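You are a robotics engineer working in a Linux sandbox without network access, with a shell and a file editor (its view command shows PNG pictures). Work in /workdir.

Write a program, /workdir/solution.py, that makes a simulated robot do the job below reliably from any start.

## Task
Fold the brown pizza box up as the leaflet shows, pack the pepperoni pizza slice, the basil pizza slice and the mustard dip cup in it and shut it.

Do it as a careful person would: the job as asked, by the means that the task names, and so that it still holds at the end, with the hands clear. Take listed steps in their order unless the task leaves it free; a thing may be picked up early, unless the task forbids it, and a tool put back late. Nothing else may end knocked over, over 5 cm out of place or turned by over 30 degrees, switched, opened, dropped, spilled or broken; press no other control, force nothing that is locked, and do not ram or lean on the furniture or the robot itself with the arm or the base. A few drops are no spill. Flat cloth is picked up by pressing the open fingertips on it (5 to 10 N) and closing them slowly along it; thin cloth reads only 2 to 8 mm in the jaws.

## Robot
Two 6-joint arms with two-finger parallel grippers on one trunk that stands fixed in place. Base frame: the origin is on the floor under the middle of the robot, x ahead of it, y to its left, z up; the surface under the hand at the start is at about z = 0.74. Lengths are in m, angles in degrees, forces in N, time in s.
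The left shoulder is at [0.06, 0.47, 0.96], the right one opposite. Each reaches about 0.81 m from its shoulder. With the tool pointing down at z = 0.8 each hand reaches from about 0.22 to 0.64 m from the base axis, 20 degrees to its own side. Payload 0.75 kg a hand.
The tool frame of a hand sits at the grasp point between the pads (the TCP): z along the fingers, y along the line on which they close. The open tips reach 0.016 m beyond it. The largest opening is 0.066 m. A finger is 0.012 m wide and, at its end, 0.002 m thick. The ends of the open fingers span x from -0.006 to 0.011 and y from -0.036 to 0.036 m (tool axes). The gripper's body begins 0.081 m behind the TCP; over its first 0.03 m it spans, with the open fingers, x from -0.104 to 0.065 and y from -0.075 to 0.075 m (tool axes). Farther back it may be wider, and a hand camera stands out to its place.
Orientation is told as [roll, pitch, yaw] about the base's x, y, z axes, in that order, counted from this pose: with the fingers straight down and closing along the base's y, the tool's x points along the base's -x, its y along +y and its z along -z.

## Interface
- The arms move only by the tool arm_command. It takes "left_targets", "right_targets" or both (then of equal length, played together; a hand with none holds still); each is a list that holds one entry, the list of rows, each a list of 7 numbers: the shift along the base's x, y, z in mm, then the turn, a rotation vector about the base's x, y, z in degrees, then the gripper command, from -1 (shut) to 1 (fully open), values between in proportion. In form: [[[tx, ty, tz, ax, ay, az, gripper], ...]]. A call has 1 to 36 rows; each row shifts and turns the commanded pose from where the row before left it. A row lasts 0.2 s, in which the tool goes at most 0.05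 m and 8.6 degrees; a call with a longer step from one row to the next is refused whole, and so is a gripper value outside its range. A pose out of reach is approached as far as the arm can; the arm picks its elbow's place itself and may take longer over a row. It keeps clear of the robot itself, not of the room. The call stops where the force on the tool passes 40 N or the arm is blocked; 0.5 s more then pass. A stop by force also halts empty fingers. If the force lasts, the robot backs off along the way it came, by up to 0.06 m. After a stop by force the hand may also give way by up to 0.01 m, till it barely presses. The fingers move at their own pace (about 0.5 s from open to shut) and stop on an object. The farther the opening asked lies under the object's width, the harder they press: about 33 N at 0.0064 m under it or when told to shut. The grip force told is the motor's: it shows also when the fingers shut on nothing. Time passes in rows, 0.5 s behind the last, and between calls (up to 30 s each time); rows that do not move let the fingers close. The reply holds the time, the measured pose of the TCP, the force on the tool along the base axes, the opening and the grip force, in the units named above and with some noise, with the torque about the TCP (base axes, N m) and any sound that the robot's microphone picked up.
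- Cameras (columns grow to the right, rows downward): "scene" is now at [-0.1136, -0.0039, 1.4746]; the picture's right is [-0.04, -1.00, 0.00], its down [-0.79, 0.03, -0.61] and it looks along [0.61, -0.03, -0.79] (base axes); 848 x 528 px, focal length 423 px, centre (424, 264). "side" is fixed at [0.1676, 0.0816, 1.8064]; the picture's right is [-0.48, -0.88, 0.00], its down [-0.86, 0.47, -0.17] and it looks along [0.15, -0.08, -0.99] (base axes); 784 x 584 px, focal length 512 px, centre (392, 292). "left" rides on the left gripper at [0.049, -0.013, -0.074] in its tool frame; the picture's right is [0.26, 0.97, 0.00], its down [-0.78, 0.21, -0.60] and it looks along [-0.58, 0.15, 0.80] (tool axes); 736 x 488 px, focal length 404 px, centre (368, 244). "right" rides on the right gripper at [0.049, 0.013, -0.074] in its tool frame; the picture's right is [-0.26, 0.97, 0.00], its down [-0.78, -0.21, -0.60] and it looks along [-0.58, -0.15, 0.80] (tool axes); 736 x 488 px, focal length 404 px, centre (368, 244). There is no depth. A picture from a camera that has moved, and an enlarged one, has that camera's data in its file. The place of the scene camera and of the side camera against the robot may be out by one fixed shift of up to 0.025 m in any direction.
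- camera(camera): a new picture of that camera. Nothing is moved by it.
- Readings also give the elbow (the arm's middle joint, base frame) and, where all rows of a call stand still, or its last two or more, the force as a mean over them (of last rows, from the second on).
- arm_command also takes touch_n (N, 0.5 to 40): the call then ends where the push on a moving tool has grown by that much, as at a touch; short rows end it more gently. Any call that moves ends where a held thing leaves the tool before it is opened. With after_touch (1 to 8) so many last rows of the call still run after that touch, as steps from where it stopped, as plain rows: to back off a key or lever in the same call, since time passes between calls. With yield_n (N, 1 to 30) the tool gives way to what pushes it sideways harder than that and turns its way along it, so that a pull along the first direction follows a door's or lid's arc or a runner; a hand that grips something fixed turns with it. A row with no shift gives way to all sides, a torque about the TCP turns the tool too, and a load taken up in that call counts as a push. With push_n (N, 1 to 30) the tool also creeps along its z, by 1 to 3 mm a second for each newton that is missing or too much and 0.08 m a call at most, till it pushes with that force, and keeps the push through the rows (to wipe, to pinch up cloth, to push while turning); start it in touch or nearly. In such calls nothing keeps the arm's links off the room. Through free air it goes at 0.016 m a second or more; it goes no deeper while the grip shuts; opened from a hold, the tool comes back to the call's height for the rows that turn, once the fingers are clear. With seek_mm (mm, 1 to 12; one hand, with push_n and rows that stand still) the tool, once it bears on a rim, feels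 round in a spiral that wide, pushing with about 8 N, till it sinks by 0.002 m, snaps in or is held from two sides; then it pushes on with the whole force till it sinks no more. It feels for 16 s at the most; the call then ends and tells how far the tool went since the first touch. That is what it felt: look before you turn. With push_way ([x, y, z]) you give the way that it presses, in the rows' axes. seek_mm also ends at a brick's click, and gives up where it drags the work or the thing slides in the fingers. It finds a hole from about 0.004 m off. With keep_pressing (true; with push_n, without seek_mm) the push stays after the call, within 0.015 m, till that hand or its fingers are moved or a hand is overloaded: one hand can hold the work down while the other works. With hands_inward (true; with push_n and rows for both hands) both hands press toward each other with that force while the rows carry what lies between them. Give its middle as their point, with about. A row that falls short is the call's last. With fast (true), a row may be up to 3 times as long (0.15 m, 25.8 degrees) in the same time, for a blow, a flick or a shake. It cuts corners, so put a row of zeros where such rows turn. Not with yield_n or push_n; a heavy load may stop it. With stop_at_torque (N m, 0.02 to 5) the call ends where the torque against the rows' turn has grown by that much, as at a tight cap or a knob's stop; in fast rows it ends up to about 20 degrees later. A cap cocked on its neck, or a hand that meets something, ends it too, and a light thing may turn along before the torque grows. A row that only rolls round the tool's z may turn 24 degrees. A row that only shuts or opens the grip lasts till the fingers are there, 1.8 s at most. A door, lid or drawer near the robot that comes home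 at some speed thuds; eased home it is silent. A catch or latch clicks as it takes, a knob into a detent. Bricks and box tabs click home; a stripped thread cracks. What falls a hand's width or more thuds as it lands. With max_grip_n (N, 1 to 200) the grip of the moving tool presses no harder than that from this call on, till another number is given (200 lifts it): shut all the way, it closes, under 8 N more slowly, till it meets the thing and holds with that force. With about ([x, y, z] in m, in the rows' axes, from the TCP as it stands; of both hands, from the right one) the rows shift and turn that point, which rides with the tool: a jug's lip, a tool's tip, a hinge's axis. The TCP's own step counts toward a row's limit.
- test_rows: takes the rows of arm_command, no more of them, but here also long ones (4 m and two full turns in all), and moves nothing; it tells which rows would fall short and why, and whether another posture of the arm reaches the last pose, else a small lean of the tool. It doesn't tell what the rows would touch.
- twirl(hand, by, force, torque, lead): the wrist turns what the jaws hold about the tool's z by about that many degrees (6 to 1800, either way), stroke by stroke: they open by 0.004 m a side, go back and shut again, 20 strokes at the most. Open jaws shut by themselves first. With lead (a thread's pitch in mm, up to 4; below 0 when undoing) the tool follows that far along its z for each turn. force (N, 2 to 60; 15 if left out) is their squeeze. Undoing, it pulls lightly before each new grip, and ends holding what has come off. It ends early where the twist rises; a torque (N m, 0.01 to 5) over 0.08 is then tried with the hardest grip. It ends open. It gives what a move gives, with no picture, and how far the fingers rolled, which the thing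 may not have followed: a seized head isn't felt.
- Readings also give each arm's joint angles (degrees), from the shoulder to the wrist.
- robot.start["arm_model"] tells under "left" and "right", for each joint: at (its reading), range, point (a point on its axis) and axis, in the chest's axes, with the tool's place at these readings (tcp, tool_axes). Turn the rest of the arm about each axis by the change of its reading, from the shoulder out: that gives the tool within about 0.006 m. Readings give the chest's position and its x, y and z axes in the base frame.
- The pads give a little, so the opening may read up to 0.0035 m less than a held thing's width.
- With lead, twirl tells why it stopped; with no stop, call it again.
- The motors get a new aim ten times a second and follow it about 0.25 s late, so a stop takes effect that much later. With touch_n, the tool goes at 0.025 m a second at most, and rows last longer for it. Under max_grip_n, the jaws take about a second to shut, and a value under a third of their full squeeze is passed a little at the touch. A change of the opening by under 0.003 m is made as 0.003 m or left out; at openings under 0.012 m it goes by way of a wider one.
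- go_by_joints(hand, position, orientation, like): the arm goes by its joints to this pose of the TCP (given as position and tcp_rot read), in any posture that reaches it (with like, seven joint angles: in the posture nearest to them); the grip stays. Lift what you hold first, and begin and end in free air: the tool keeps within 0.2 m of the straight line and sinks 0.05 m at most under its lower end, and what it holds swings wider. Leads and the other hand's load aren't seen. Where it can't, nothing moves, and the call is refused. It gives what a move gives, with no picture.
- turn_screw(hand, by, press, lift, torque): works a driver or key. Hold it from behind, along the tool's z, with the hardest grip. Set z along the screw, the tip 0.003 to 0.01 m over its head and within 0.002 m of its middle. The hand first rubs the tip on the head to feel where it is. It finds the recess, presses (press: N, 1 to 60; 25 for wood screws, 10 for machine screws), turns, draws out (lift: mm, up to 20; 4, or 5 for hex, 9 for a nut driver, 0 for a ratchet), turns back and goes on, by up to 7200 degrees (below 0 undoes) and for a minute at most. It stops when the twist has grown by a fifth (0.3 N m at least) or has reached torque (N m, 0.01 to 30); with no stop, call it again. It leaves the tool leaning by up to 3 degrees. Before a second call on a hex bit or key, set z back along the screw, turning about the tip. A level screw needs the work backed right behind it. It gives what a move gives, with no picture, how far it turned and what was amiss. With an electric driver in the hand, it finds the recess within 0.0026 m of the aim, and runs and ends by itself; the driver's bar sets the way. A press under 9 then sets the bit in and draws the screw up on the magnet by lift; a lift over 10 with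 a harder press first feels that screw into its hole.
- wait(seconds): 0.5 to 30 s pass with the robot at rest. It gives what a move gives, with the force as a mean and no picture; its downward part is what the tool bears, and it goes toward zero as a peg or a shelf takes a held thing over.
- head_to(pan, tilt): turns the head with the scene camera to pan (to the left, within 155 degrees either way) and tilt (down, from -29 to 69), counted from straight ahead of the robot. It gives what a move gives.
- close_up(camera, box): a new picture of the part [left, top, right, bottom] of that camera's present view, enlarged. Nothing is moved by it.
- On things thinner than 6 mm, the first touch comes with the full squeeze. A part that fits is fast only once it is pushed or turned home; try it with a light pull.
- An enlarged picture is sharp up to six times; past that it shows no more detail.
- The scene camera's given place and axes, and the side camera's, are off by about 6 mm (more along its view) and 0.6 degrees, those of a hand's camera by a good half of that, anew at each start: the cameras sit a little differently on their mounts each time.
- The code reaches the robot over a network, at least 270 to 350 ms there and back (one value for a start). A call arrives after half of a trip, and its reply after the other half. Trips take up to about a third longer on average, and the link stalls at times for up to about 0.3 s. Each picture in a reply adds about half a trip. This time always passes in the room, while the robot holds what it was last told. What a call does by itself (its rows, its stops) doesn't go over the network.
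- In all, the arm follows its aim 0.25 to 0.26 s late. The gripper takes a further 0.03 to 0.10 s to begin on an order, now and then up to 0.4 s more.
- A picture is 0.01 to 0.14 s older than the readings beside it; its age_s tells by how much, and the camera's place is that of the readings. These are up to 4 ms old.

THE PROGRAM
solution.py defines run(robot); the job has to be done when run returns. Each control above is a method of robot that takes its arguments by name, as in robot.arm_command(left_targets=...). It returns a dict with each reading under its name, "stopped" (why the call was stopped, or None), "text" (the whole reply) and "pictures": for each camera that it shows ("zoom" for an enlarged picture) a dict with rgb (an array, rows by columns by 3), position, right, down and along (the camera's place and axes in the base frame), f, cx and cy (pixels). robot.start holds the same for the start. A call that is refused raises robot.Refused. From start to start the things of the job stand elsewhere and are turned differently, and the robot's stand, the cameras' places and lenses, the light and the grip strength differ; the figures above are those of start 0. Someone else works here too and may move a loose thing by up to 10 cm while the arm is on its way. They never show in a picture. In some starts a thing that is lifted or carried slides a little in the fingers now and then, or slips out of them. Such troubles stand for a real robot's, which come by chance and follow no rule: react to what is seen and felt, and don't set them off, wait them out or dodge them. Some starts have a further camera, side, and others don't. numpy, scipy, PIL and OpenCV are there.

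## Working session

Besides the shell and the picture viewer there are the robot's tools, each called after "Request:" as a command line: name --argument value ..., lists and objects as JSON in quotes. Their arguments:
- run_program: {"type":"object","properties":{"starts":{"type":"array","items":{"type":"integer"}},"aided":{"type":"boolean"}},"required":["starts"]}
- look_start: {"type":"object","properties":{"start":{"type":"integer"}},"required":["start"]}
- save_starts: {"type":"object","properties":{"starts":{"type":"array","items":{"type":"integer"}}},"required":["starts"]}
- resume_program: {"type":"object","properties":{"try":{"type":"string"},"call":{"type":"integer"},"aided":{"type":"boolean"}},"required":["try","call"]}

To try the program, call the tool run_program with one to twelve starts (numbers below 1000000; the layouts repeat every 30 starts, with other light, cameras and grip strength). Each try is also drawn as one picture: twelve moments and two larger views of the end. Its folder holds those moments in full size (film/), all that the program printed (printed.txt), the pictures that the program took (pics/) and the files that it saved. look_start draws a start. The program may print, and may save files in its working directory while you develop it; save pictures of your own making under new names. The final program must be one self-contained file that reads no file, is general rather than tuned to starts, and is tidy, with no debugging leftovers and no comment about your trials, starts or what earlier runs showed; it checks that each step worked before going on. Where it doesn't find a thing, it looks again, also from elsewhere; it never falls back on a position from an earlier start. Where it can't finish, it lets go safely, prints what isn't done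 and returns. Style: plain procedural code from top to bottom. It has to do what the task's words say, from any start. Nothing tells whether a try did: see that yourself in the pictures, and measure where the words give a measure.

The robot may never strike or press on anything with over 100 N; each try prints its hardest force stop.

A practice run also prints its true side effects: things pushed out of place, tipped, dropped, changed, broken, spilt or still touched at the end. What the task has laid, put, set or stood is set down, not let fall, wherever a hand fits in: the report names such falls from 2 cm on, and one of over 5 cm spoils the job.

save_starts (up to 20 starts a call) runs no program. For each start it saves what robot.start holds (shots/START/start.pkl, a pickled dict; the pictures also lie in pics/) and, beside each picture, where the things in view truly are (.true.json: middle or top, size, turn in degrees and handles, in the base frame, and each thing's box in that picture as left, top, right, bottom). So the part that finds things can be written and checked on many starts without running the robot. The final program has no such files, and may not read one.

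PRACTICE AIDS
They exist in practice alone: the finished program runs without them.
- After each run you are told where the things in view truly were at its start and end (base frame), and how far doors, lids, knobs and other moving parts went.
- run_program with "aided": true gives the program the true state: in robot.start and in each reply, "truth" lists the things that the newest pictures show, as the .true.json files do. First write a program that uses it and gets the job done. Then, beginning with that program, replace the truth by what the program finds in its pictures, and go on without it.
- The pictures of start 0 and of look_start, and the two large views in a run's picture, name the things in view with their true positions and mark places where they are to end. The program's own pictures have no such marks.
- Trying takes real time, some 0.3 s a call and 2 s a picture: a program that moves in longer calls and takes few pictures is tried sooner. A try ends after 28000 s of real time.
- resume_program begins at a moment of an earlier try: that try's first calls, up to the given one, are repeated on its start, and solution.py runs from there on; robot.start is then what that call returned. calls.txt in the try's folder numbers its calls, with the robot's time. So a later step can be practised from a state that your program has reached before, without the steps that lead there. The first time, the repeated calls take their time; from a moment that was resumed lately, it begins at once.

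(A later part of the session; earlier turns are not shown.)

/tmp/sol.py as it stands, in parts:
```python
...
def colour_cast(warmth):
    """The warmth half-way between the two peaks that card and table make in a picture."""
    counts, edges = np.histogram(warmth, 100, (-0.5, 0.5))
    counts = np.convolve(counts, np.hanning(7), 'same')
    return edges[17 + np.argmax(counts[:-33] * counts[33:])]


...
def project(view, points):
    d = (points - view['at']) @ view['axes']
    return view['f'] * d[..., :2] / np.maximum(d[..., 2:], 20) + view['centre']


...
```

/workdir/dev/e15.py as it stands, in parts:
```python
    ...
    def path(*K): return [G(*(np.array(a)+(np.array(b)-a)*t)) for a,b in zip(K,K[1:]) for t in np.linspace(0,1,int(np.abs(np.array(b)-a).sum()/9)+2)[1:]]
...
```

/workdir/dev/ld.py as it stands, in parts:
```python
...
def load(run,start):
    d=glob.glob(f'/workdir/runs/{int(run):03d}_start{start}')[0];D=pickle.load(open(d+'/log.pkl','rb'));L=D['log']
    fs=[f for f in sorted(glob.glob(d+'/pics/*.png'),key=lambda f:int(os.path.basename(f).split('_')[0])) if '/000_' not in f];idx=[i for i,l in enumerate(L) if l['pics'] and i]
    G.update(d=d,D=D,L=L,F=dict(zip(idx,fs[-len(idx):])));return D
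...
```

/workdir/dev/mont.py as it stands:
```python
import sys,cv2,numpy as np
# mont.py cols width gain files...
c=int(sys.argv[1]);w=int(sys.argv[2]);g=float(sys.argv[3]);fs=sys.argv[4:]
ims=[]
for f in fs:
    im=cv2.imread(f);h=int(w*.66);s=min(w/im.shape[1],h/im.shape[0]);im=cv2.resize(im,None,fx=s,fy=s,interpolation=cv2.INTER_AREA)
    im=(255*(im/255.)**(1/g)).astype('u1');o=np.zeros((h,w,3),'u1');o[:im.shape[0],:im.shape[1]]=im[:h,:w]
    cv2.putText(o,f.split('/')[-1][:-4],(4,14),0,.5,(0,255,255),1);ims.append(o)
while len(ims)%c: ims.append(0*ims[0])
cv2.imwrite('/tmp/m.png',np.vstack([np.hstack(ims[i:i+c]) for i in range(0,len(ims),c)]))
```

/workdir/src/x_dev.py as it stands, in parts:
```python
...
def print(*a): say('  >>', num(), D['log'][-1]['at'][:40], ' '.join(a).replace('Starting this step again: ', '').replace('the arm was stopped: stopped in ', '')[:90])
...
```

Request:
run_program --starts '[94,91,93,95,97,99,100,102]'

```text
start 94: the program ran to its end; ended at 1107 s after 442 calls; force stops 0; side effects: none; picture: runs/083_start94/film.png
truly, at the start (base frame, m): brown pizza box middle [0.427, 0.038, 0.741], turned 173.0 degrees; pepperoni pizza slice middle [0.607, 0.314, 0.75], turned -76.0 degrees; brown pizza box inside top [0.427, 0.037, 0.743], turned 173.0 degrees; basil pizza slice middle [0.484, 0.37, 0.75], turned 163.0 degrees; mustard dip cup middle [0.521, -0.404, 0.754], turned 120.0 degrees; brown pizza box right back ear middle [0.295, -0.069, 0.741], turned to 0.0 degrees (shut 90.0, open 0.0); brown pizza box back wall middle [0.412, -0.084, 0.741], turned to -0.0 degrees (shut 90.0, open 0.0); brown pizza box right front ear middle [0.325, 0.177, 0.741], turned to -0.0 degrees (shut 90.0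, open 0.0); brown pizza box inner wall middle [0.448, 0.215, 0.741], turned to 0.0 degrees (shut 90.0, open 0.0); brown pizza box wall top middle [0.445, 0.188, 0.741], turned to -0.0 degrees (shut 90.0, open 0.0); brown pizza box front wall middle [0.442, 0.161, 0.741], turned to -0.0 degrees (shut 90.0, open 0.0); brown pizza box right lid wing middle [0.29, -0.191, 0.741], turned to 0.0 degrees (shut 90.0, open 0.0); brown pizza box lid middle [0.398, -0.201, 0.741], turned to 0.0 degrees (shut 90.0, open 0.0); brown pizza box right side middle [0.31, 0.053, 0.741], turned to 0.0 degrees (shut 90.0, open 0.0); brown pizza box left back ear middle [0.529, -0.098, 0.741], turned to 0.0 degrees (shut 90.0, open 0.0); brown pizza box left lid wing middle [0.505, -0.218, 0.741], turned to 0.0 degrees (shut 90.0, open 0.0)
truly, at the end (base frame, m): brown pizza box middle [0.371, 0.021, 0.741], turned -180.0 degrees; pepperoni pizza slice middle [0.404, 0.047, 0.753], turned -90.0 degrees; brown pizza box inside top [0.371, 0.02, 0.743], turned -180.0 degrees; mustard dip cup middle [0.371, -0.035, 0.757], turned 117.0 degrees; brown pizza box wall top middle [0.37, 0.117, 0.79], turned to 90.3 degrees (shut 90.0, open 0.0); brown pizza box front wall middle [0.37, 0.121, 0.766], turned to 89.4 degrees (shut 90.0, open 0.0)
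truly, parts that move: brown pizza box right back ear turns from 90 (shut) to 0 (open) degrees: 0 at the start, -62.1 to 159.4 on the way, 89.6 at the end; brown pizza box back wall turns from 90 (shut) to 0 (open) degrees: -0 at the start, -0 to 90.5 on the way, 90 at the end; brown pizza box right front ear turns from 90 (shut) to 0 (open) degrees: -0 at the start, -62.1 to 162.4 on the way, 89.6 at the end; brown pizza box inner wall turns from 90 (shut) to 0 (open) degrees: 0 at the start, -1.5 to 102.8 on the way, 88.8 at the end; brown pizza box wall top turns from 90 (shut) to 0 (open) degrees: -0 at the start, -0 to 97.9 on the way, 90.3 at the end; brown pizza box front wall turns from 90 (shut) to 0 (open) degrees: -0 at the start, -0 to 90.2 on the way, 89.4 at the end; brown pizza box right lid wing turns from 90 (shut) to 0 (open) degrees: 0 at the start, 0 to 145.1 on the way, 87.8 at the end; brown pizza box lid turns from 90 (shut) to 0 (open) degrees: 0 at the start, 0 to 91.8 on the way, 91.8 at the end
The box is folded, packed and shut.

start 91: the program ran to its end; ended at 1107 s after 443 calls; force stops 0; side effects: none; picture: runs/083_start91/film.png
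truly, at the start (base frame, m): brown pizza box middle [0.459, 0.085, 0.741], turned 166.0 degrees; pepperoni pizza slice middle [0.437, 0.397, 0.75], turned -123.0 degrees; brown pizza box inside top [0.459, 0.083, 0.743], turned 166.0 degrees; basil pizza slice middle [0.594, 0.357, 0.75], turned -77.0 degrees; mustard dip cup middle [0.518, -0.459, 0.754], turned 115.0 degrees; brown pizza box right front ear middle [0.375, 0.235, 0.741], turned to -0.0 degrees (shut 90.0, open 0.0); brown pizza box right side middle [0.345, 0.114, 0.741], turned to 0.0 degrees (shut 90.0, open 0.0); brown pizza box front wall middle [0.489, 0.204, 0.741], turned to -0.0 degrees (shut 90.0, open 0.0); brown pizza box wall top middle [0.496, 0.231, 0.741], turned to -0.0 degrees (shut 90.0, open 0.0); brown pizza box inner wall middle [0.503, 0.257, 0.741], turned to 0.0 degrees (shut 90.0, open 0.0); brown pizza box right back ear middle [0.315, -0.006, 0.741], turned to 0.0 degrees (shut 90.0, open 0.0); brown pizza box right lid wing middle [0.295, -0.126, 0.741], turned to 0.0 degrees (shut 90.0, open 0.0); brown pizza box left front ear middle [0.604, 0.177, 0.741], turned to -0.0 degrees (shut 90.0, open 0.0); brown pizza box back wall middle [0.429, -0.035, 0.741], turned to -0.0 degrees (shut 90.0, open 0.0); brown pizza box left side middle [0.574, 0.056, 0.741], turned to 0.0 degrees (shut 90.0, open 0.0); brown pizza box lid middle [0.401, -0.149, 0.741], turned to 0.0 degrees (shut 90.0, open 0.0)
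truly, at the end (base frame, m): brown pizza box middle [0.378, 0.019, 0.741], turned -180.0 degrees; pepperoni pizza slice middle [0.412, 0.045, 0.753], turned -90.0 degrees; basil pizza slice middle [0.344, 0.043, 0.753], turned -90.0 degrees; mustard dip cup middle [0.378, -0.039, 0.757], turned 116.0 degrees; brown pizza box wall top middle [0.377, 0.115, 0.79], turned to 88.8 degrees (shut 90.0, open 0.0)
truly, parts that move: brown pizza box right front ear turns from 90 (shut) to 0 (open) degrees: -0 at the start, -48.5 to 162.6 on the way, 89.6 at the end; brown pizza box right side turns from 90 (shut) to 0 (open) degrees: 0 at the start, 0 to 151.6 on the way, 89.9 at the end; brown pizza box front wall turns from 90 (shut) to 0 (open) degrees: -0 at the start, -0 to 90.5 on the way, 89.4 at the end; brown pizza box wall top turns from 90 (shut) to 0 (open) degrees: -0 at the start, -0 to 98.1 on the way, 88.8 at the end; brown pizza box inner wall turns from 90 (shut) to 0 (open) degrees: 0 at the start, -1.1 to 105.2 on the way, 90.4 at the end; brown pizza box right back ear turns from 90 (shut) to 0 (open) degrees: 0 at the start, -48.5 to 161.1 on the way, 89.6 at the end; brown pizza box right lid wing turns from 90 (shut) to 0 (open) degrees: 0 at the start, 0 to 148 on the way, 88.2 at the end; brown pizza box left front ear turns from 90 (shut) to 0 (open) degrees: -0 at the start, -70.9 to 162.4 on the way, 89.6 at the end
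The box is folded, packed and shut.

start 93: the program ran to its end; ended at 1206 s after 481 calls; force stops 0; side effects: none; picture: runs/083_start93/film.png
truly, at the start (base frame, m): brown pizza box middle [0.444, -0.094, 0.741], turned 28.0 degrees; pepperoni pizza slice middle [0.454, 0.358, 0.75], turned 146.0 degrees; brown pizza box inside top [0.443, -0.093, 0.743], turned 28.0 degrees; basil pizza slice middle [0.664, 0.381, 0.75], turned 179.0 degrees; mustard dip cup middle [0.5, -0.41, 0.754], turned -117.0 degrees; brown pizza box left side middle [0.339, -0.149, 0.741], turned to 0.0 degrees (shut 90.0, open 0.0); brown pizza box left back ear middle [0.282, -0.041, 0.741], turned to 0.0 degrees (shut 90.0, open 0.0); brown pizza box back wall middle [0.386, 0.015, 0.741], turned to -0.0 degrees (shut 90.0, open 0.0); brown pizza box lid middle [0.331, 0.119, 0.741], turned to -0.0 degrees (shut 90.0, open 0.0); brown pizza box lid flap middle [0.278, 0.22, 0.741], turned to 0.0 degrees (shut 90.0, open 0.0); brown pizza box left front ear middle [0.398, -0.26, 0.741], turned to -0.0 degrees (shut 90.0, open 0.0); brown pizza box right lid wing middle [0.426, 0.173, 0.741], turned to 0.0 degrees (shut 90.0, open 0.0); brown pizza box left lid wing middle [0.234, 0.072, 0.741], turned to 0.0 degrees (shut 90.0, open 0.0); brown pizza box front wall middle [0.502, -0.203, 0.741], turned to -0.0 degrees (shut 90.0, open 0.0); brown pizza box right side middle [0.548, -0.039, 0.741], turned to 0.0 degrees (shut 90.0, open 0.0); brown pizza box right back ear middle [0.491, 0.069, 0.741], turned to 0.0 degrees (shut 90.0, open 0.0)
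truly, at the end (base frame, m): brown pizza box middle [0.37, -0.021, 0.741], turned -1.0 degrees; pepperoni pizza slice middle [0.402, -0.043, 0.753], turned -90.0 degrees; basil pizza slice middle [0.333, -0.041, 0.753], turned -90.0 degrees; mustard dip cup middle [0.368, 0.034, 0.757], turned -118.0 degrees; brown pizza box wall top middle [0.369, -0.117, 0.79], turned to 89.4 degrees (shut 90.0, open 0.0); brown pizza box front wall middle [0.369, -0.12, 0.766], turned to 89.4 degrees (shut 90.0, open 0.0)
truly, parts that move: brown pizza box left side turns from 90 (shut) to 0 (open) degrees: 0 at the start, 0 to 151.8 on the way, 89.9 at the end; brown pizza box left back ear turns from 90 (shut) to 0 (open) degrees: 0 at the start, -49.3 to 162.2 on the way, 89.9 at the end; brown pizza box back wall turns from 90 (shut) to 0 (open) degrees: -0 at the start, -0 to 90.5 on the way, 90.5 at the end; brown pizza box lid turns from 90 (shut) to 0 (open) degrees: -0 at the start, -0 to 92 on the way, 92 at the end; brown pizza box lid flap turns from 90 (shut) to 0 (open) degrees: 0 at the start, -23.3 to 126.7 on the way, 88.3 at the end; brown pizza box left front ear turns from 90 (shut) to 0 (open) degrees: -0 at the start, -49.3 to 162.7 on the way, 89.6 at the end; brown pizza box right lid wing turns from 90 (shut) to 0 (open) degrees: 0 at the start, 0 to 145.1 on the way, 87.8 at the end; brown pizza box left lid wing turns from 90 (shut) to 0 (open) degrees: 0 at the start, 0 to 147.6 on the way, 87.8 at the end
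The box is folded, packed and shut.

start 95: the program ran to its end; ended at 164 s after 100 calls; force stops 0; side effects: none; picture: runs/083_start95/film.png
truly, at the start (base frame, m): brown pizza box middle [0.443, 0.088, 0.741], turned -174.0 degrees; pepperoni pizza slice middle [0.387, 0.403, 0.75], turned 167.0 degrees; brown pizza box inside top [0.444, 0.087, 0.743], turned -174.0 degrees; basil pizza slice middle [0.606, 0.325, 0.75], turned -5.0 degrees; mustard dip cup middle [0.544, -0.426, 0.754], turned -41.0 degrees; brown pizza box right back ear middle [0.339, -0.046, 0.741], turned to 0.0 degrees (shut 90.0, open 0.0); brown pizza box right lid wing middle [0.362, -0.166, 0.741], turned to 0.0 degrees (shut 90.0, open 0.0); brown pizza box back wall middle [0.457, -0.034, 0.741], turned to -0.0 degrees (shut 90.0, open 0.0); brown pizza box lid middle [0.469, -0.151, 0.741], turned to 0.0 degrees (shut 90.0, open 0.0); brown pizza box right side middle [0.326, 0.076, 0.741], turned to 0.0 degrees (shut 90.0, open 0.0); brown pizza box inner wall middle [0.424, 0.265, 0.741], turned to 0.0 degrees (shut 90.0, open 0.0); brown pizza box wall top middle [0.427, 0.238, 0.741], turned to -0.0 degrees (shut 90.0, open 0.0); brown pizza box front wall middle [0.43, 0.211, 0.741], turned to -0.0 degrees (shut 90.0, open 0.0); brown pizza box lid flap middle [0.481, -0.264, 0.741], turned to 0.0 degrees (shut 90.0, open 0.0); brown pizza box left back ear middle [0.574, -0.021, 0.741], turned to 0.0 degrees (shut 90.0, open 0.0); brown pizza box left lid wing middle [0.577, -0.143, 0.741], turned to 0.0 degrees (shut 90.0, open 0.0)
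truly, at the end (base frame, m): brown pizza box middle [0.443, 0.088, 0.741], turned -174.0 degrees; pepperoni pizza slice middle [0.387, 0.403, 0.75], turned 167.0 degrees; brown pizza box inside top [0.444, 0.087, 0.743], turned -174.0 degrees; basil pizza slice middle [0.606, 0.325, 0.75], turned -5.0 degrees; mustard dip cup middle [0.544, -0.426, 0.754], turned -41.0 degrees; brown pizza box inner wall middle [0.424, 0.265, 0.741], turned to 0.0 degrees (shut 90.0, open 0.0); brown pizza box wall top middle [0.427, 0.238, 0.741], turned to -0.0 degrees (shut 90.0, open 0.0); brown pizza box lid flap middle [0.481, -0.264, 0.741], turned to 0.0 degrees (shut 90.0, open 0.0); brown pizza box right front ear middle [0.313, 0.2, 0.741], turned to -0.0 degrees (shut 90.0, open 0.0); brown pizza box front wall middle [0.43, 0.211, 0.741], turned to -0.0 degrees (shut 90.0, open 0.0); brown pizza box right lid wing middle [0.362, -0.166, 0.741], turned to 0.0 degrees (shut 90.0, open 0.0); brown pizza box left front ear middle [0.547, 0.225, 0.741], turned to -0.0 degrees (shut 90.0, open 0.0)
truly, parts that move: brown pizza box right back ear turns from 90 (shut) to 0 (open) degrees: 0 at the start, 0 to 0 on the way, 0 at the end; brown pizza box right lid wing turns from 90 (shut) to 0 (open) degrees: 0 at the start, 0 to 0 on the way, 0 at the end; brown pizza box back wall turns from 90 (shut) to 0 (open) degrees: -0 at the start, -0 to -0 on the way, -0 at the end; brown pizza box lid turns from 90 (shut) to 0 (open) degrees: 0 at the start, 0 to 0 on the way, 0 at the end; brown pizza box right side turns from 90 (shut) to 0 (open) degrees: 0 at the start, 0 to 0 on the way, 0 at the end; brown pizza box inner wall turns from 90 (shut) to 0 (open) degrees: 0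 at the start, 0 to 0 on the way, 0 at the end; brown pizza box wall top turns from 90 (shut) to 0 (open) degrees: -0 at the start, -0 to -0 on the way, -0 at the end; brown pizza box front wall turns from 90 (shut) to 0 (open) degrees: -0 at the start, -0 to -0 on the way, -0 at the end
Giving up, as the cameras could not be calibrated on the flat box. Not done: find the blank and the items; make room for the folding; fold the near side wall; fold the far side wall; fold the far front ear; fold the near front ear; fold the far back ear; fold the near back ear; fold and lock the front wall; raise the back wall; fold the far wing of the lid; fold the near wing of the lid; fold the flap of the lid; pack the slices and the cup; shut the box

start 97: the program ran to its end; ended at 1156 s after 473 calls; force stops 0; side effects: none; picture: runs/083_start97/film.png
truly, at the start (base frame, m): brown pizza box middle [0.465, 0.116, 0.741], turned 167.0 degrees; pepperoni pizza slice middle [0.421, 0.442, 0.75], turned -107.0 degrees; brown pizza box inside top [0.464, 0.114, 0.743], turned 167.0 degrees; basil pizza slice middle [0.681, 0.48, 0.75], turned -128.0 degrees; mustard dip cup middle [0.501, -0.364, 0.754], turned 20.0 degrees; brown pizza box right back ear middle [0.322, 0.022, 0.741], turned to 0.0 degrees (shut 90.0, open 0.0); brown pizza box right lid wing middle [0.304, -0.098, 0.741], turned to 0.0 degrees (shut 90.0, open 0.0); brown pizza box right front ear middle [0.378, 0.264, 0.741], turned to -0.0 degrees (shut 90.0, open 0.0); brown pizza box back wall middle [0.437, -0.005, 0.741], turned to -0.0 degrees (shut 90.0, open 0.0); brown pizza box front wall middle [0.492, 0.236, 0.741], turned to -0.0 degrees (shut 90.0, open 0.0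); brown pizza box lid middle [0.411, -0.12, 0.741], turned to 0.0 degrees (shut 90.0, open 0.0); brown pizza box right side middle [0.35, 0.142, 0.741], turned to 0.0 degrees (shut 90.0, open 0.0); brown pizza box wall top middle [0.499, 0.262, 0.741], turned to -0.0 degrees (shut 90.0, open 0.0); brown pizza box inner wall middle [0.505, 0.289, 0.741], turned to 0.0 degrees (shut 90.0, open 0.0); brown pizza box lid flap middle [0.385, -0.23, 0.741], turned to 0.0 degrees (shut 90.0, open 0.0); brown pizza box left front ear middle [0.608, 0.211, 0.741], turned to -0.0 degrees (shut 90.0, open 0.0)
truly, at the end (base frame, m): brown pizza box middle [0.367, 0.023, 0.741], turned 180.0 degrees; pepperoni pizza slice middle [0.403, 0.046, 0.753], turned -91.0 degrees; basil pizza slice middle [0.334, 0.048, 0.753], turned -90.0 degrees; mustard dip cup middle [0.37, -0.033, 0.757], turned 22.0 degrees; brown pizza box wall top middle [0.368, 0.119, 0.789], turned to 90.6 degrees (shut 90.0, open 0.0); brown pizza box front wall middle [0.368, 0.122, 0.766], turned to 89.4 degrees (shut 90.0, open 0.0)
truly, parts that move: brown pizza box right back ear turns from 90 (shut) to 0 (open) degrees: 0 at the start, -57.7 to 159.4 on the way, 90 at the end; brown pizza box right lid wing turns from 90 (shut) to 0 (open) degrees: 0 at the start, 0 to 145.3 on the way, 87.8 at the end; brown pizza box right front ear turns from 90 (shut) to 0 (open) degrees: -0 at the start, -57.8 to 162.4 on the way, 89.6 at the end; brown pizza box back wall turns from 90 (shut) to 0 (open) degrees: -0 at the start, -0 to 90.5 on the way, 90.5 at the end; brown pizza box front wall turns from 90 (shut) to 0 (open) degrees: -0 at the start, -0 to 89.7 on the way, 89.4 at the end; brown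 pizza box lid turns from 90 (shut) to 0 (open) degrees: 0 at the start, 0 to 91.5 on the way, 91.5 at the end; brown pizza box right side turns from 90 (shut) to 0 (open) degrees: 0 at the start, 0 to 154.3 on the way, 89.9 at the end; brown pizza box wall top turns from 90 (shut) to 0 (open) degrees: -0 at the start, -0 to 97.5 on the way, 90.6 at the end
The box is folded, packed and shut.

start 99: the program ran to its end; ended at 1073 s after 434 calls; force stops 0; side effects: none; picture: runs/083_start99/film.png
truly, at the start (base frame, m): brown pizza box middle [0.435, 0.094, 0.741], turned -179.0 degrees; pepperoni pizza slice middle [0.401, 0.39, 0.75], turned 125.0 degrees; brown pizza box inside top [0.435, 0.093, 0.743], turned -179.0 degrees; basil pizza slice middle [0.641, 0.388, 0.75], turned 27.0 degrees; mustard dip cup middle [0.394, -0.335, 0.754], turned -127.0 degrees; brown pizza box right back ear middle [0.319, -0.031, 0.741], turned to 0.0 degrees (shut 90.0, open 0.0); brown pizza box back wall middle [0.437, -0.029, 0.741], turned to -0.0 degrees (shut 90.0, open 0.0); brown pizza box inner wall middle [0.431, 0.272, 0.741], turned to 0.0 degrees (shut 90.0, open 0.0); brown pizza box right side middle [0.317, 0.092, 0.741], turned to 0.0 degrees (shut 90.0, open 0.0); brown pizza box wall top middle [0.432, 0.245, 0.741], turned to -0.0 degrees (shut 90.0, open 0.0); brown pizza box right front ear middle [0.314, 0.217, 0.741], turned to -0.0 degrees (shut 90.0, open 0.0); brown pizza box right lid wing middle [0.331, -0.152, 0.741], turned to 0.0 degrees (shut 90.0, open 0.0); brown pizza box front wall middle [0.432, 0.218, 0.741], turned to -0.0 degrees (shut 90.0, open 0.0); brown pizza box lid middle [0.439, -0.147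, 0.741], turned to 0.0 degrees (shut 90.0, open 0.0); brown pizza box left back ear middle [0.555, -0.026, 0.741], turned to 0.0 degrees (shut 90.0, open 0.0); brown pizza box left front ear middle [0.55, 0.222, 0.741], turned to -0.0 degrees (shut 90.0, open 0.0)
truly, at the end (base frame, m): brown pizza box middle [0.364, 0.013, 0.741], turned 180.0 degrees; pepperoni pizza slice middle [0.397, 0.036, 0.753], turned 90.0 degrees; brown pizza box inside top [0.364, 0.012, 0.743], turned 180.0 degrees; basil pizza slice middle [0.328, 0.035, 0.753], turned -90.0 degrees; mustard dip cup middle [0.364, -0.043, 0.757], turned -119.0 degrees; brown pizza box wall top middle [0.364, 0.11, 0.79], turned to 88.9 degrees (shut 90.0, open 0.0)
truly, parts that move: brown pizza box right back ear turns from 90 (shut) to 0 (open) degrees: 0 at the start, -58.9 to 162.7 on the way, 89.6 at the end; brown pizza box back wall turns from 90 (shut) to 0 (open) degrees: -0 at the start, -0 to 90.5 on the way, 89.9 at the end; brown pizza box inner wall turns from 90 (shut) to 0 (open) degrees: 0 at the start, -1 to 107.8 on the way, 90.2 at the end; brown pizza box right side turns from 90 (shut) to 0 (open) degrees: 0 at the start, 0 to 154.6 on the way, 90 at the end; brown pizza box wall top turns from 90 (shut) to 0 (open) degrees: -0 at the start, -0.3 to 98.4 on the way, 88.9 at the end; brown pizza box right front ear turns from 90 (shut) to 0 (open) degrees: -0 at the start, -58.9 to 162.5 on the way, 89.6 at the end; brown pizza box right lid wing turns from 90 (shut) to 0 (open) degrees: 0 at the start, -0.1 to 145.2 on the way, 87.8 at the end; brown pizza box front wall turns from 90 (shut) to 0 (open) degrees: -0 at the start, -0 to 90.5 on the way, 89.4 at the end
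The box is folded, packed and shut.

start 100: the program ran to its end; ended at 1208 s after 496 calls; force stops 0; side effects: none; picture: runs/083_start100/film.png
truly, at the start (base frame, m): brown pizza box middle [0.399, 0.018, 0.741], turned 165.0 degrees; pepperoni pizza slice middle [0.467, 0.389, 0.75], turned -121.0 degrees; brown pizza box inside top [0.399, 0.016, 0.743], turned 165.0 degrees; basil pizza slice middle [0.63, 0.337, 0.75], turned -136.0 degrees; mustard dip cup middle [0.509, -0.44, 0.754], turned 101.0 degrees; brown pizza box right front ear middle [0.319, 0.17, 0.741], turned to -0.0 degrees (shut 90.0, open 0.0); brown pizza box wall top middle [0.439, 0.163, 0.741], turned to -0.0 degrees (shut 90.0, open 0.0); brown pizza box inner wall middle [0.447, 0.189, 0.741], turned to 0.0 degrees (shut 90.0, open 0.0); brown pizza box front wall middle [0.432, 0.137, 0.741], turned to -0.0 degrees (shut 90.0, open 0.0); brown pizza box back wall middle [0.366, -0.101, 0.741], turned to -0.0 degrees (shut 90.0, open 0.0); brown pizza box right back ear middle [0.253, -0.069, 0.741], turned to 0.0 degrees (shut 90.0, open 0.0); brown pizza box right side middle [0.285, 0.049, 0.741], turned to 0.0 degrees (shut 90.0, open 0.0); brown pizza box lid middle [0.335, -0.215, 0.741], turned to 0.0 degrees (shut 90.0, open 0.0); brown pizza box right lid wing middle [0.23, -0.189, 0.741], turned to 0.0 degrees (shut 90.0, open 0.0); brown pizza box left front ear middle [0.546, 0.107, 0.741], turned to -0.0 degrees (shut 90.0, open 0.0); brown pizza box left back ear middle [0.48, -0.132, 0.741], turned to 0.0 degrees (shut 90.0, open 0.0)
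truly, at the end (base frame, m): brown pizza box middle [0.368, 0.024, 0.741], turned -179.0 degrees; pepperoni pizza slice middle [0.403, 0.047, 0.753], turned -89.0 degrees; brown pizza box inside top [0.368, 0.022, 0.743], turned -179.0 degrees; basil pizza slice middle [0.333, 0.044, 0.753], turned 91.0 degrees; mustard dip cup middle [0.368, -0.036, 0.757], turned 102.0 degrees; brown pizza box wall top middle [0.366, 0.12, 0.79], turned to 89.4 degrees (shut 90.0, open 0.0); brown pizza box front wall middle [0.366, 0.123, 0.766], turned to 89.4 degrees (shut 90.0, open 0.0)
truly, parts that move: brown pizza box right front ear turns from 90 (shut) to 0 (open) degrees: -0 at the start, -56.9 to 162.2 on the way, 89.6 at the end; brown pizza box wall top turns from 90 (shut) to 0 (open) degrees: -0 at the start, -0 to 98.1 on the way, 89.4 at the end; brown pizza box inner wall turns from 90 (shut) to 0 (open) degrees: 0 at the start, -1.5 to 109.7 on the way, 89.7 at the end; brown pizza box front wall turns from 90 (shut) to 0 (open) degrees: -0 at the start, -0 to 90.5 on the way, 89.4 at the end; brown pizza box back wall turns from 90 (shut) to 0 (open) degrees: -0 at the start, -0 to 90.5 on the way, 90.4 at the end; brown pizza box right back ear turns from 90 (shut) to 0 (open) degrees: 0 at the start, -56.9 to 161.1 on the way, 89.8 at the end; brown pizza box right side turns from 90 (shut) to 0 (open) degrees: 0 at the start, 0 to 154 on the way, 89.9 at the end; brown pizza box lid turns from 90 (shut) to 0 (open) degrees: 0 at the start, 0 to 92.1 on the way, 92.1 at the end
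The box is folded, packed and shut.

start 102: the program ran to its end; ended at 1087 s after 441 calls; force stops 0; side effects: none; picture: runs/083_start102/film.png
truly, at the start (base frame, m): brown pizza box middle [0.412, 0.076, 0.741], turned 156.0 degrees; pepperoni pizza slice middle [0.344, 0.397, 0.75], turned -96.0 degrees; brown pizza box inside top [0.411, 0.074, 0.743], turned 156.0 degrees; basil pizza slice middle [0.595, 0.327, 0.75], turned -57.0 degrees; mustard dip cup middle [0.347, -0.407, 0.754], turned 28.0 degrees; brown pizza box back wall middle [0.363, -0.037, 0.741], turned to -0.0 degrees (shut 90.0, open 0.0); brown pizza box lid middle [0.315, -0.145, 0.741], turned to 0.0 degrees (shut 90.0, open 0.0); brown pizza box right back ear middle [0.255, 0.011, 0.741], turned to 0.0 degrees (shut 90.0, open 0.0); brown pizza box left back ear middle [0.471, -0.084, 0.741], turned to 0.0 degrees (shut 90.0, open 0.0); brown pizza box inner wall middle [0.483, 0.238, 0.741], turned to 0.0 degrees (shut 90.0, open 0.0); brown pizza box right front ear middle [0.354, 0.238, 0.741], turned to -0.0 degrees (shut 90.0, open 0.0); brown pizza box wall top middle [0.472, 0.214, 0.741], turned to -0.0 degrees (shut 90.0, open 0.0); brown pizza box front wall middle [0.461, 0.189, 0.741], turned to -0.0 degrees (shut 90.0, open 0.0); brown pizza box right lid wing middle [0.215, -0.105, 0.741], turned to 0.0 degrees (shut 90.0, open 0.0); brown pizza box left lid wing middle [0.413, -0.192, 0.741], turned to 0.0 degrees (shut 90.0, open 0.0); brown pizza box right side middle [0.304, 0.123, 0.741], turned to 0.0 degrees (shut 90.0, open 0.0)
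truly, at the end (base frame, m): brown pizza box middle [0.373, 0.013, 0.741], turned 179.0 degrees; pepperoni pizza slice middle [0.409, 0.038, 0.753], turned -91.0 degrees; basil pizza slice middle [0.341, 0.042, 0.753], turned -91.0 degrees; mustard dip cup middle [0.37, -0.043, 0.757], turned 27.0 degrees; brown pizza box wall top middle [0.376, 0.109, 0.79], turned to 89.5 degrees (shut 90.0, open 0.0)
truly, parts that move: brown pizza box back wall turns from 90 (shut) to 0 (open) degrees: -0 at the start, -0 to 90.5 on the way, 90.4 at the end; brown pizza box lid turns from 90 (shut) to 0 (open) degrees: 0 at the start, 0 to 91.5 on the way, 91.5 at the end; brown pizza box right back ear turns from 90 (shut) to 0 (open) degrees: 0 at the start, -51.6 to 161.4 on the way, 89.8 at the end; brown pizza box left back ear turns from 90 (shut) to 0 (open) degrees: 0 at the start, -69.1 to 160.7 on the way, 89.8 at the end; brown pizza box inner wall turns from 90 (shut) to 0 (open) degrees: 0 at the start, -1.4 to 97.3 on the way, 89.7 at the end; brown pizza box right front ear turns from 90 (shut) to 0 (open) degrees: -0 at the start, -51.6 to 162.9 on the way, 89.6 at the end; brown pizza box wall top turns from 90 (shut) to 0 (open) degrees: -0 at the start, -0 to 98.3 on the way, 89.5 at the end; brown pizza box front wall turns from 90 (shut) to 0 (open) degrees: -0 at the start, -0 to 90.5 on the way, 89.4 at the end
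The box is folded, packed and shut.
```

```bash
cd /workdir; ls runs/083_start95/pics/*.png | wc -l; F=$(ls runs/083_start95/pics/*.png | grep -v /000_ | head -21); L=$(ls runs/083_start94/pics/*zoom.png | tail -6 | head -3); python dev/mont.py 6 260 1.2 $F $L
```

```text
67
```

View /tmp/m.png

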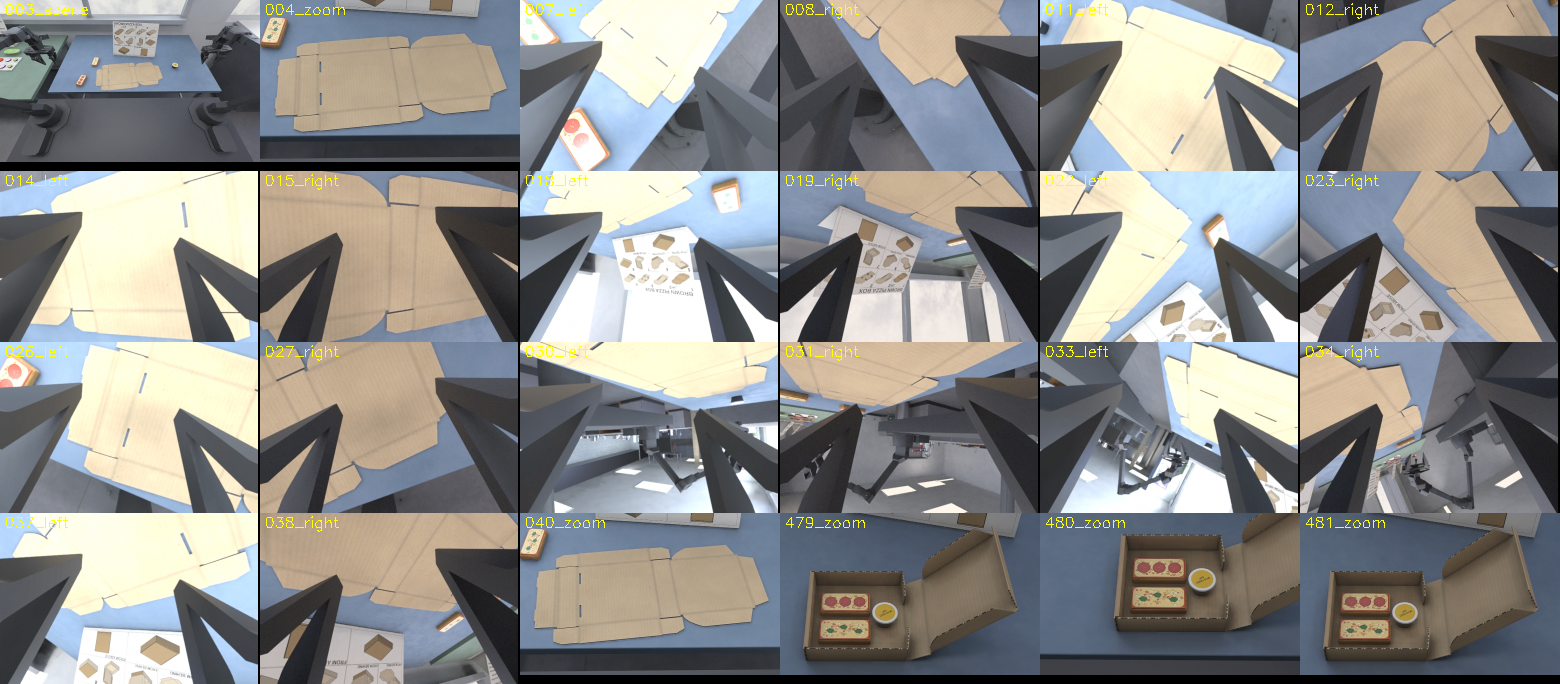

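```bash
cd /workdir && ls shots | tr '\n' ' '; python - <<'E'
import sys;sys.path.insert(0,'dev')
from ld import *
for f in sorted(glob.glob('runs/083_start95/pics/0[0-3]*left.png'))[1:]+['runs/083_start95/pics/008_right.png']:
    rgb=cv2.imread(f)[...,::-1].astype('f4');w=(rgb[...,0]-rgb[...,2])/(rgb[...,0]+rgb[...,2]+10)
    c=rgb[w>0.06];t=rgb[(w<-0.12)&(rgb[...,2]>90)]
    print(f[-12:],'cast %.2f'%colour_cast(w),'card',np.median(c,0),np.percentile(w[w>0.03],[10,50,90]),'table',np.median(t,0),np.percentile(w[(w<-0.08)&(rgb[...,2]>90)],[10,50,90]))
E
```

```text
0 1 10 11 12 13 14 15 16 17 18 19 2 3 4 5 6 7 8 9 007_left.png cast 0.11 card [254. 248. 211.] [0.03 0.04 0.1 ] table [175. 211. 254.] [-0.19 -0.16 -0.08]
011_left.png cast -0.04 card [255. 248. 205.] [0.07 0.1  0.13] table [156. 190. 233.] [-0.2  -0.19 -0.17]
014_left.png cast -0.04 card [255. 253. 211.] [0.05 0.07 0.12] table [164. 200. 245.] [-0.2  -0.19 -0.18]
018_left.png cast 0.03 card [254. 254. 216.] [0.04 0.06 0.13] table [175. 211. 254.] [-0.19 -0.17 -0.09]
022_left.png cast -0.03 card [255. 247. 205.] [0.05 0.09 0.13] table [181. 217. 254.] [-0.19 -0.16 -0.13]
026_left.png cast -0.03 card [255. 246. 204.] [0.07 0.1  0.13] table [167. 201. 245.] [-0.2  -0.16 -0.09]
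030_left.png cast -0.03 card [255. 251. 207.] [0.06 0.1  0.12] table [155. 186. 228.] [-0.19 -0.09 -0.08]
033_left.png cast 0.06 card [255. 255. 219.] [0.05 0.07 0.09] table [169. 206. 253.] [-0.2  -0.11 -0.08]
037_left.png cast -0.04 card [255. 254. 216.] [0.04 0.07 0.1 ] table [166. 202. 248.] [-0.2  -0.19 -0.15]
08_right.png cast 0.00 card [210. 181. 147.] [0.16 0.17 0.18] table [118. 137. 168.] [-0.18 -0.17 -0.15]
```

Request:
save_starts --starts '[95,120,121,122,123,124,125,126,127,128,129,130,131,132,133,134,135,136,137,138]'

```text
shots/95: start.pkl, pics/000_scene.true.json, pics/000_right.true.json, pics/000_left.true.json, pics/000_side.true.json
shots/120: start.pkl, pics/000_scene.true.json, pics/000_right.true.json, pics/000_left.true.json, pics/000_side.true.json
shots/121: start.pkl, pics/000_scene.true.json, pics/000_right.true.json, pics/000_left.true.json, pics/000_side.true.json
shots/122: start.pkl, pics/000_scene.true.json, pics/000_right.true.json, pics/000_left.true.json, pics/000_side.true.json
shots/123: start.pkl, pics/000_scene.true.json, pics/000_right.true.json, pics/000_left.true.json, pics/000_side.true.json
shots/124: start.pkl, pics/000_scene.true.json, pics/000_right.true.json, pics/000_left.true.json, pics/000_side.true.json
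shots/125: start.pkl, pics/000_scene.true.json, pics/000_right.true.json, pics/000_left.true.json, pics/000_side.true.json
shots/126: start.pkl, pics/000_scene.true.json, pics/000_right.true.json, pics/000_left.true.json, pics/000_side.true.json
shots/127: start.pkl, pics/000_scene.true.json, pics/000_right.true.json, pics/000_left.true.json, pics/000_side.true.json
shots/128: start.pkl, pics/000_scene.true.json, pics/000_right.true.json, pics/000_left.true.json, pics/000_side.true.json
shots/129: start.pkl, pics/000_scene.true.json, pics/000_right.true.json, pics/000_left.true.json, pics/000_side.true.json
shots/130: start.pkl, pics/000_scene.true.json, pics/000_right.true.json, pics/000_left.true.json, pics/000_side.true.json
shots/131: start.pkl, pics/000_scene.true.json, pics/000_right.true.json, pics/000_left.true.json, pics/000_side.true.json
shots/132: start.pkl, pics/000_scene.true.json, pics/000_right.true.json, pics/000_left.true.json, pics/000_side.true.json
shots/133: start.pkl, pics/000_scene.true.json, pics/000_right.true.json, pics/000_left.true.json, pics/000_side.true.json
shots/134: start.pkl, pics/000_scene.true.json, pics/000_right.true.json, pics/000_left.true.json, pics/000_side.true.json
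shots/135: start.pkl, pics/000_scene.true.json, pics/000_right.true.json, pics/000_left.true.json, pics/000_side.true.json
shots/136: start.pkl, pics/000_scene.true.json, pics/000_right.true.json, pics/000_left.true.json, pics/000_side.true.json
shots/137: start.pkl, pics/000_scene.true.json, pics/000_right.true.json, pics/000_left.true.json, pics/000_side.true.json
shots/138: start.pkl, pics/000_scene.true.json, pics/000_right.true.json, pics/000_left.true.json, pics/000_side.true.json
```

Request:
save_starts --starts '[150,151,152,153,154,155,156,157,158,159,160,161,162,163,164,165,166,167,168,169]'

```text
shots/150: start.pkl, pics/000_scene.true.json, pics/000_right.true.json, pics/000_left.true.json, pics/000_side.true.json
shots/151: start.pkl, pics/000_scene.true.json, pics/000_right.true.json, pics/000_left.true.json, pics/000_side.true.json
shots/152: start.pkl, pics/000_scene.true.json, pics/000_right.true.json, pics/000_left.true.json, pics/000_side.true.json
shots/153: start.pkl, pics/000_scene.true.json, pics/000_right.true.json, pics/000_left.true.json, pics/000_side.true.json
shots/154: start.pkl, pics/000_scene.true.json, pics/000_right.true.json, pics/000_left.true.json, pics/000_side.true.json
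shots/155: start.pkl, pics/000_scene.true.json, pics/000_right.true.json, pics/000_left.true.json, pics/000_side.true.json
shots/156: start.pkl, pics/000_scene.true.json, pics/000_right.true.json, pics/000_left.true.json, pics/000_side.true.json
shots/157: start.pkl, pics/000_scene.true.json, pics/000_right.true.json, pics/000_left.true.json, pics/000_side.true.json
shots/158: start.pkl, pics/000_scene.true.json, pics/000_right.true.json, pics/000_left.true.json, pics/000_side.true.json
shots/159: start.pkl, pics/000_scene.true.json, pics/000_right.true.json, pics/000_left.true.json, pics/000_side.true.json
shots/160: start.pkl, pics/000_scene.true.json, pics/000_right.true.json, pics/000_left.true.json, pics/000_side.true.json
shots/161: start.pkl, pics/000_scene.true.json, pics/000_right.true.json, pics/000_left.true.json, pics/000_side.true.json
shots/162: start.pkl, pics/000_scene.true.json, pics/000_right.true.json, pics/000_left.true.json, pics/000_side.true.json
shots/163: start.pkl, pics/000_scene.true.json, pics/000_right.true.json, pics/000_left.true.json, pics/000_side.true.json
shots/164: start.pkl, pics/000_scene.true.json, pics/000_right.true.json, pics/000_left.true.json, pics/000_side.true.json
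shots/165: start.pkl, pics/000_scene.true.json, pics/000_right.true.json, pics/000_left.true.json, pics/000_side.true.json
shots/166: start.pkl, pics/000_scene.true.json, pics/000_right.true.json, pics/000_left.true.json, pics/000_side.true.json
shots/167: start.pkl, pics/000_scene.true.json, pics/000_right.true.json, pics/000_left.true.json, pics/000_side.true.json
shots/168: start.pkl, pics/000_scene.true.json, pics/000_right.true.json, pics/000_left.true.json, pics/000_side.true.json
shots/169: start.pkl, pics/000_scene.true.json, pics/000_right.true.json, pics/000_left.true.json, pics/000_side.true.json
```

Request:
save_starts --starts '[180,181,182,183,184,185,186,187,188,189,190,191,192,193,194,195,196,197,198,199]'

```text
shots/180: start.pkl, pics/000_scene.true.json, pics/000_right.true.json, pics/000_left.true.json, pics/000_side.true.json
shots/181: start.pkl, pics/000_scene.true.json, pics/000_right.true.json, pics/000_left.true.json, pics/000_side.true.json
shots/182: start.pkl, pics/000_scene.true.json, pics/000_right.true.json, pics/000_left.true.json, pics/000_side.true.json
shots/183: start.pkl, pics/000_scene.true.json, pics/000_right.true.json, pics/000_left.true.json, pics/000_side.true.json
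shots/184: start.pkl, pics/000_scene.true.json, pics/000_right.true.json, pics/000_left.true.json, pics/000_side.true.json
shots/185: start.pkl, pics/000_scene.true.json, pics/000_right.true.json, pics/000_left.true.json, pics/000_side.true.json
shots/186: start.pkl, pics/000_scene.true.json, pics/000_right.true.json, pics/000_left.true.json, pics/000_side.true.json
shots/187: start.pkl, pics/000_scene.true.json, pics/000_right.true.json, pics/000_left.true.json, pics/000_side.true.json
shots/188: start.pkl, pics/000_scene.true.json, pics/000_right.true.json, pics/000_left.true.json, pics/000_side.true.json
shots/189: start.pkl, pics/000_scene.true.json, pics/000_right.true.json, pics/000_left.true.json, pics/000_side.true.json
shots/190: start.pkl, pics/000_scene.true.json, pics/000_right.true.json, pics/000_left.true.json, pics/000_side.true.json
shots/191: start.pkl, pics/000_scene.true.json, pics/000_right.true.json, pics/000_left.true.json, pics/000_side.true.json
shots/192: start.pkl, pics/000_scene.true.json, pics/000_right.true.json, pics/000_left.true.json, pics/000_side.true.json
shots/193: start.pkl, pics/000_scene.true.json, pics/000_right.true.json, pics/000_left.true.json, pics/000_side.true.json
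shots/194: start.pkl, pics/000_scene.true.json, pics/000_right.true.json, pics/000_left.true.json, pics/000_side.true.json
shots/195: start.pkl, pics/000_scene.true.json, pics/000_right.true.json, pics/000_left.true.json, pics/000_side.true.json
shots/196: start.pkl, pics/000_scene.true.json, pics/000_right.true.json, pics/000_left.true.json, pics/000_side.true.json
shots/197: start.pkl, pics/000_scene.true.json, pics/000_right.true.json, pics/000_left.true.json, pics/000_side.true.json
shots/198: start.pkl, pics/000_scene.true.json, pics/000_right.true.json, pics/000_left.true.json, pics/000_side.true.json
shots/199: start.pkl, pics/000_scene.true.json, pics/000_right.true.json, pics/000_left.true.json, pics/000_side.true.json
```

Request:
save_starts --starts '[210,211,212,213,214,215,216,217,218,219,220,221,222,223,224,225,226,227,228,229]'

```text
shots/210: start.pkl, pics/000_scene.true.json, pics/000_right.true.json, pics/000_left.true.json, pics/000_side.true.json
shots/211: start.pkl, pics/000_scene.true.json, pics/000_right.true.json, pics/000_left.true.json, pics/000_side.true.json
shots/212: start.pkl, pics/000_scene.true.json, pics/000_right.true.json, pics/000_left.true.json, pics/000_side.true.json
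shots/213: start.pkl, pics/000_scene.true.json, pics/000_right.true.json, pics/000_left.true.json, pics/000_side.true.json
shots/214: start.pkl, pics/000_scene.true.json, pics/000_right.true.json, pics/000_left.true.json, pics/000_side.true.json
shots/215: start.pkl, pics/000_scene.true.json, pics/000_right.true.json, pics/000_left.true.json, pics/000_side.true.json
shots/216: start.pkl, pics/000_scene.true.json, pics/000_right.true.json, pics/000_left.true.json, pics/000_side.true.json
shots/217: start.pkl, pics/000_scene.true.json, pics/000_right.true.json, pics/000_left.true.json, pics/000_side.true.json
shots/218: start.pkl, pics/000_scene.true.json, pics/000_right.true.json, pics/000_left.true.json, pics/000_side.true.json
shots/219: start.pkl, pics/000_scene.true.json, pics/000_right.true.json, pics/000_left.true.json, pics/000_side.true.json
shots/220: start.pkl, pics/000_scene.true.json, pics/000_right.true.json, pics/000_left.true.json, pics/000_side.true.json
shots/221: start.pkl, pics/000_scene.true.json, pics/000_right.true.json, pics/000_left.true.json, pics/000_side.true.json
shots/222: start.pkl, pics/000_scene.true.json, pics/000_right.true.json, pics/000_left.true.json, pics/000_side.true.json
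shots/223: start.pkl, pics/000_scene.true.json, pics/000_right.true.json, pics/000_left.true.json, pics/000_side.true.json
shots/224: start.pkl, pics/000_scene.true.json, pics/000_right.true.json, pics/000_left.true.json, pics/000_side.true.json
shots/225: start.pkl, pics/000_scene.true.json, pics/000_right.true.json, pics/000_left.true.json, pics/000_side.true.json
shots/226: start.pkl, pics/000_scene.true.json, pics/000_right.true.json, pics/000_left.true.json, pics/000_side.true.json
shots/227: start.pkl, pics/000_scene.true.json, pics/000_right.true.json, pics/000_left.true.json, pics/000_side.true.json
shots/228: start.pkl, pics/000_scene.true.json, pics/000_right.true.json, pics/000_left.true.json, pics/000_side.true.json
shots/229: start.pkl, pics/000_scene.true.json, pics/000_right.true.json, pics/000_left.true.json, pics/000_side.true.json
```

```bash
cd /workdir && cat > dev/ex.py <<'E'
# exposure survey: colours of the card's floor and of the table in every saved start
import sys;sys.path.insert(0,'dev')
from ld import *
import json
rows=[]
for n in sorted(map(int,os.listdir('shots'))):
    st=pickle.load(open(f'shots/{n}/start.pkl','rb'))
    T=json.load(open(f'shots/{n}/pics/000_scene.true.json'))
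    for cam in('scene','left','right'):
        rgb=cv2.GaussianBlur(st['pictures'][cam]['rgb'].astype('f4'),(0,0),.9);w=(rgb[...,0]-rgb[...,2])/(rgb[...,0]+rgb[...,2]+10)
        p=st['pictures'][cam];v=dict(at=np.array(p['position'])*1000,f=p['f'],centre=np.array([p['cx'],p['cy']]),axes=np.array([p['right'],p['down'],p['along']]).T)
        g=np.array([(x,y,740.) for x in range(260,640,8) for y in range(-500,500,8)]);px=project(v,g);h,ww=w.shape
        px=px[(px[:,0]>0)&(px[:,0]<ww-1)&(px[:,1]>0)&(px[:,1]<h-1)].astype(int)
        c=rgb[px[:,1],px[:,0]];k=w[px[:,1],px[:,0]];b=c.sum(1)>0.45*np.percentile(c.sum(1),90)
        card=c[b&(k>0.03)];tab=c[b&(k<-0.08)]
        if len(card)>150 and len(tab)>60: rows.append((n,cam,np.median(card,0),np.median(tab,0),np.median(k[b&(k>0.03)]),np.median(k[b&(k<-0.08)])))
for cam in('scene','left','right'):
    R=sorted([r for r in rows if r[1]==cam],key=lambda r:r[2][1]);print(cam,len(R),'green pct',np.percentile([r[2][1] for r in R],[0,5,25,50,75,95,100]))
    for r in R[:2]+R[-5:]: print('  ',r[0],r[2].round(),r[3].round(),'%.2f %.2f'%r[4:])
    print('  warm',np.percentile([r[4] for r in R],[0,5,50,95,100]),'cold',np.percentile([r[5] for r in R],[0,5,50,95,100]),'sep',np.percentile([r[4]-r[5] for r in R],[0,5,50,95,100]))
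E
python dev/ex.py
```

```text
scene 100 green pct [ 91.69 103.96 128.75 143.67 159.66 186.14 213.52]
   122 [106.  92.  74.] [60. 72. 90.] 0.17 -0.18
   163 [117.  97.  74.] [69. 79. 92.] 0.21 -0.14
   223 [219. 187. 152.] [129. 147. 180.] 0.17 -0.16
   193 [221. 190. 148.] [141. 158. 186.] 0.19 -0.14
   135 [214. 194. 159.] [127. 152. 186.] 0.15 -0.18
   219 [234. 206. 161.] [142. 164. 190.] 0.18 -0.14
   221 [235. 214. 175.] [126. 144. 168.] 0.14 -0.14
  warm [0.11 0.13 0.17 0.22 0.23] cold [-0.22 -0.21 -0.16 -0.12 -0.11] sep [0.28 0.32 0.34 0.35 0.35]
left 100 green pct [ 79.48 108.57 127.03 148.93 175.67 201.48 254.58]
   4 [96. 79. 59.] [57. 65. 75.] 0.22 -0.12
   155 [121. 103.  87.] [ 73.  86. 111.] 0.15 -0.19
   169 [225. 202. 167.] [136. 160. 196.] 0.14 -0.17
   13 [241. 208. 167.] [158. 178. 207.] 0.18 -0.13
   221 [242. 213. 165.] [153. 174. 200.] 0.19 -0.13
   219 [245. 219. 174.] [164. 192. 225.] 0.16 -0.15
   95 [255. 255. 233.] [193. 234. 255.] 0.04 -0.13
  warm [0.04 0.13 0.17 0.23 0.24] cold [-0.23 -0.2  -0.15 -0.11 -0.09] sep [0.18 0.31 0.33 0.34 0.35]
right 98 green pct [ 98.65 108.03 124.11 150.89 169.37 193.67 224.16]
   122 [115.  99.  79.] [65. 76. 94.] 0.18 -0.17
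   8 [127. 104.  82.] [69. 77. 92.] 0.21 -0.14
   11 [218. 195. 156.] [125. 149. 179.] 0.16 -0.17
   162 [231. 195. 153.] [133. 150. 174.] 0.20 -0.13
   152 [225. 198. 164.] [125. 148. 185.] 0.15 -0.19
   193 [234. 200. 161.] [137. 154. 187.] 0.18 -0.15
   13 [253. 224. 182.] [152. 175. 211.] 0.16 -0.16
  warm [0.11 0.14 0.18 0.22 0.27] cold [-0.25 -0.21 -0.16 -0.12 -0.08] sep [0.31 0.33 0.34 0.35 0.36]
```

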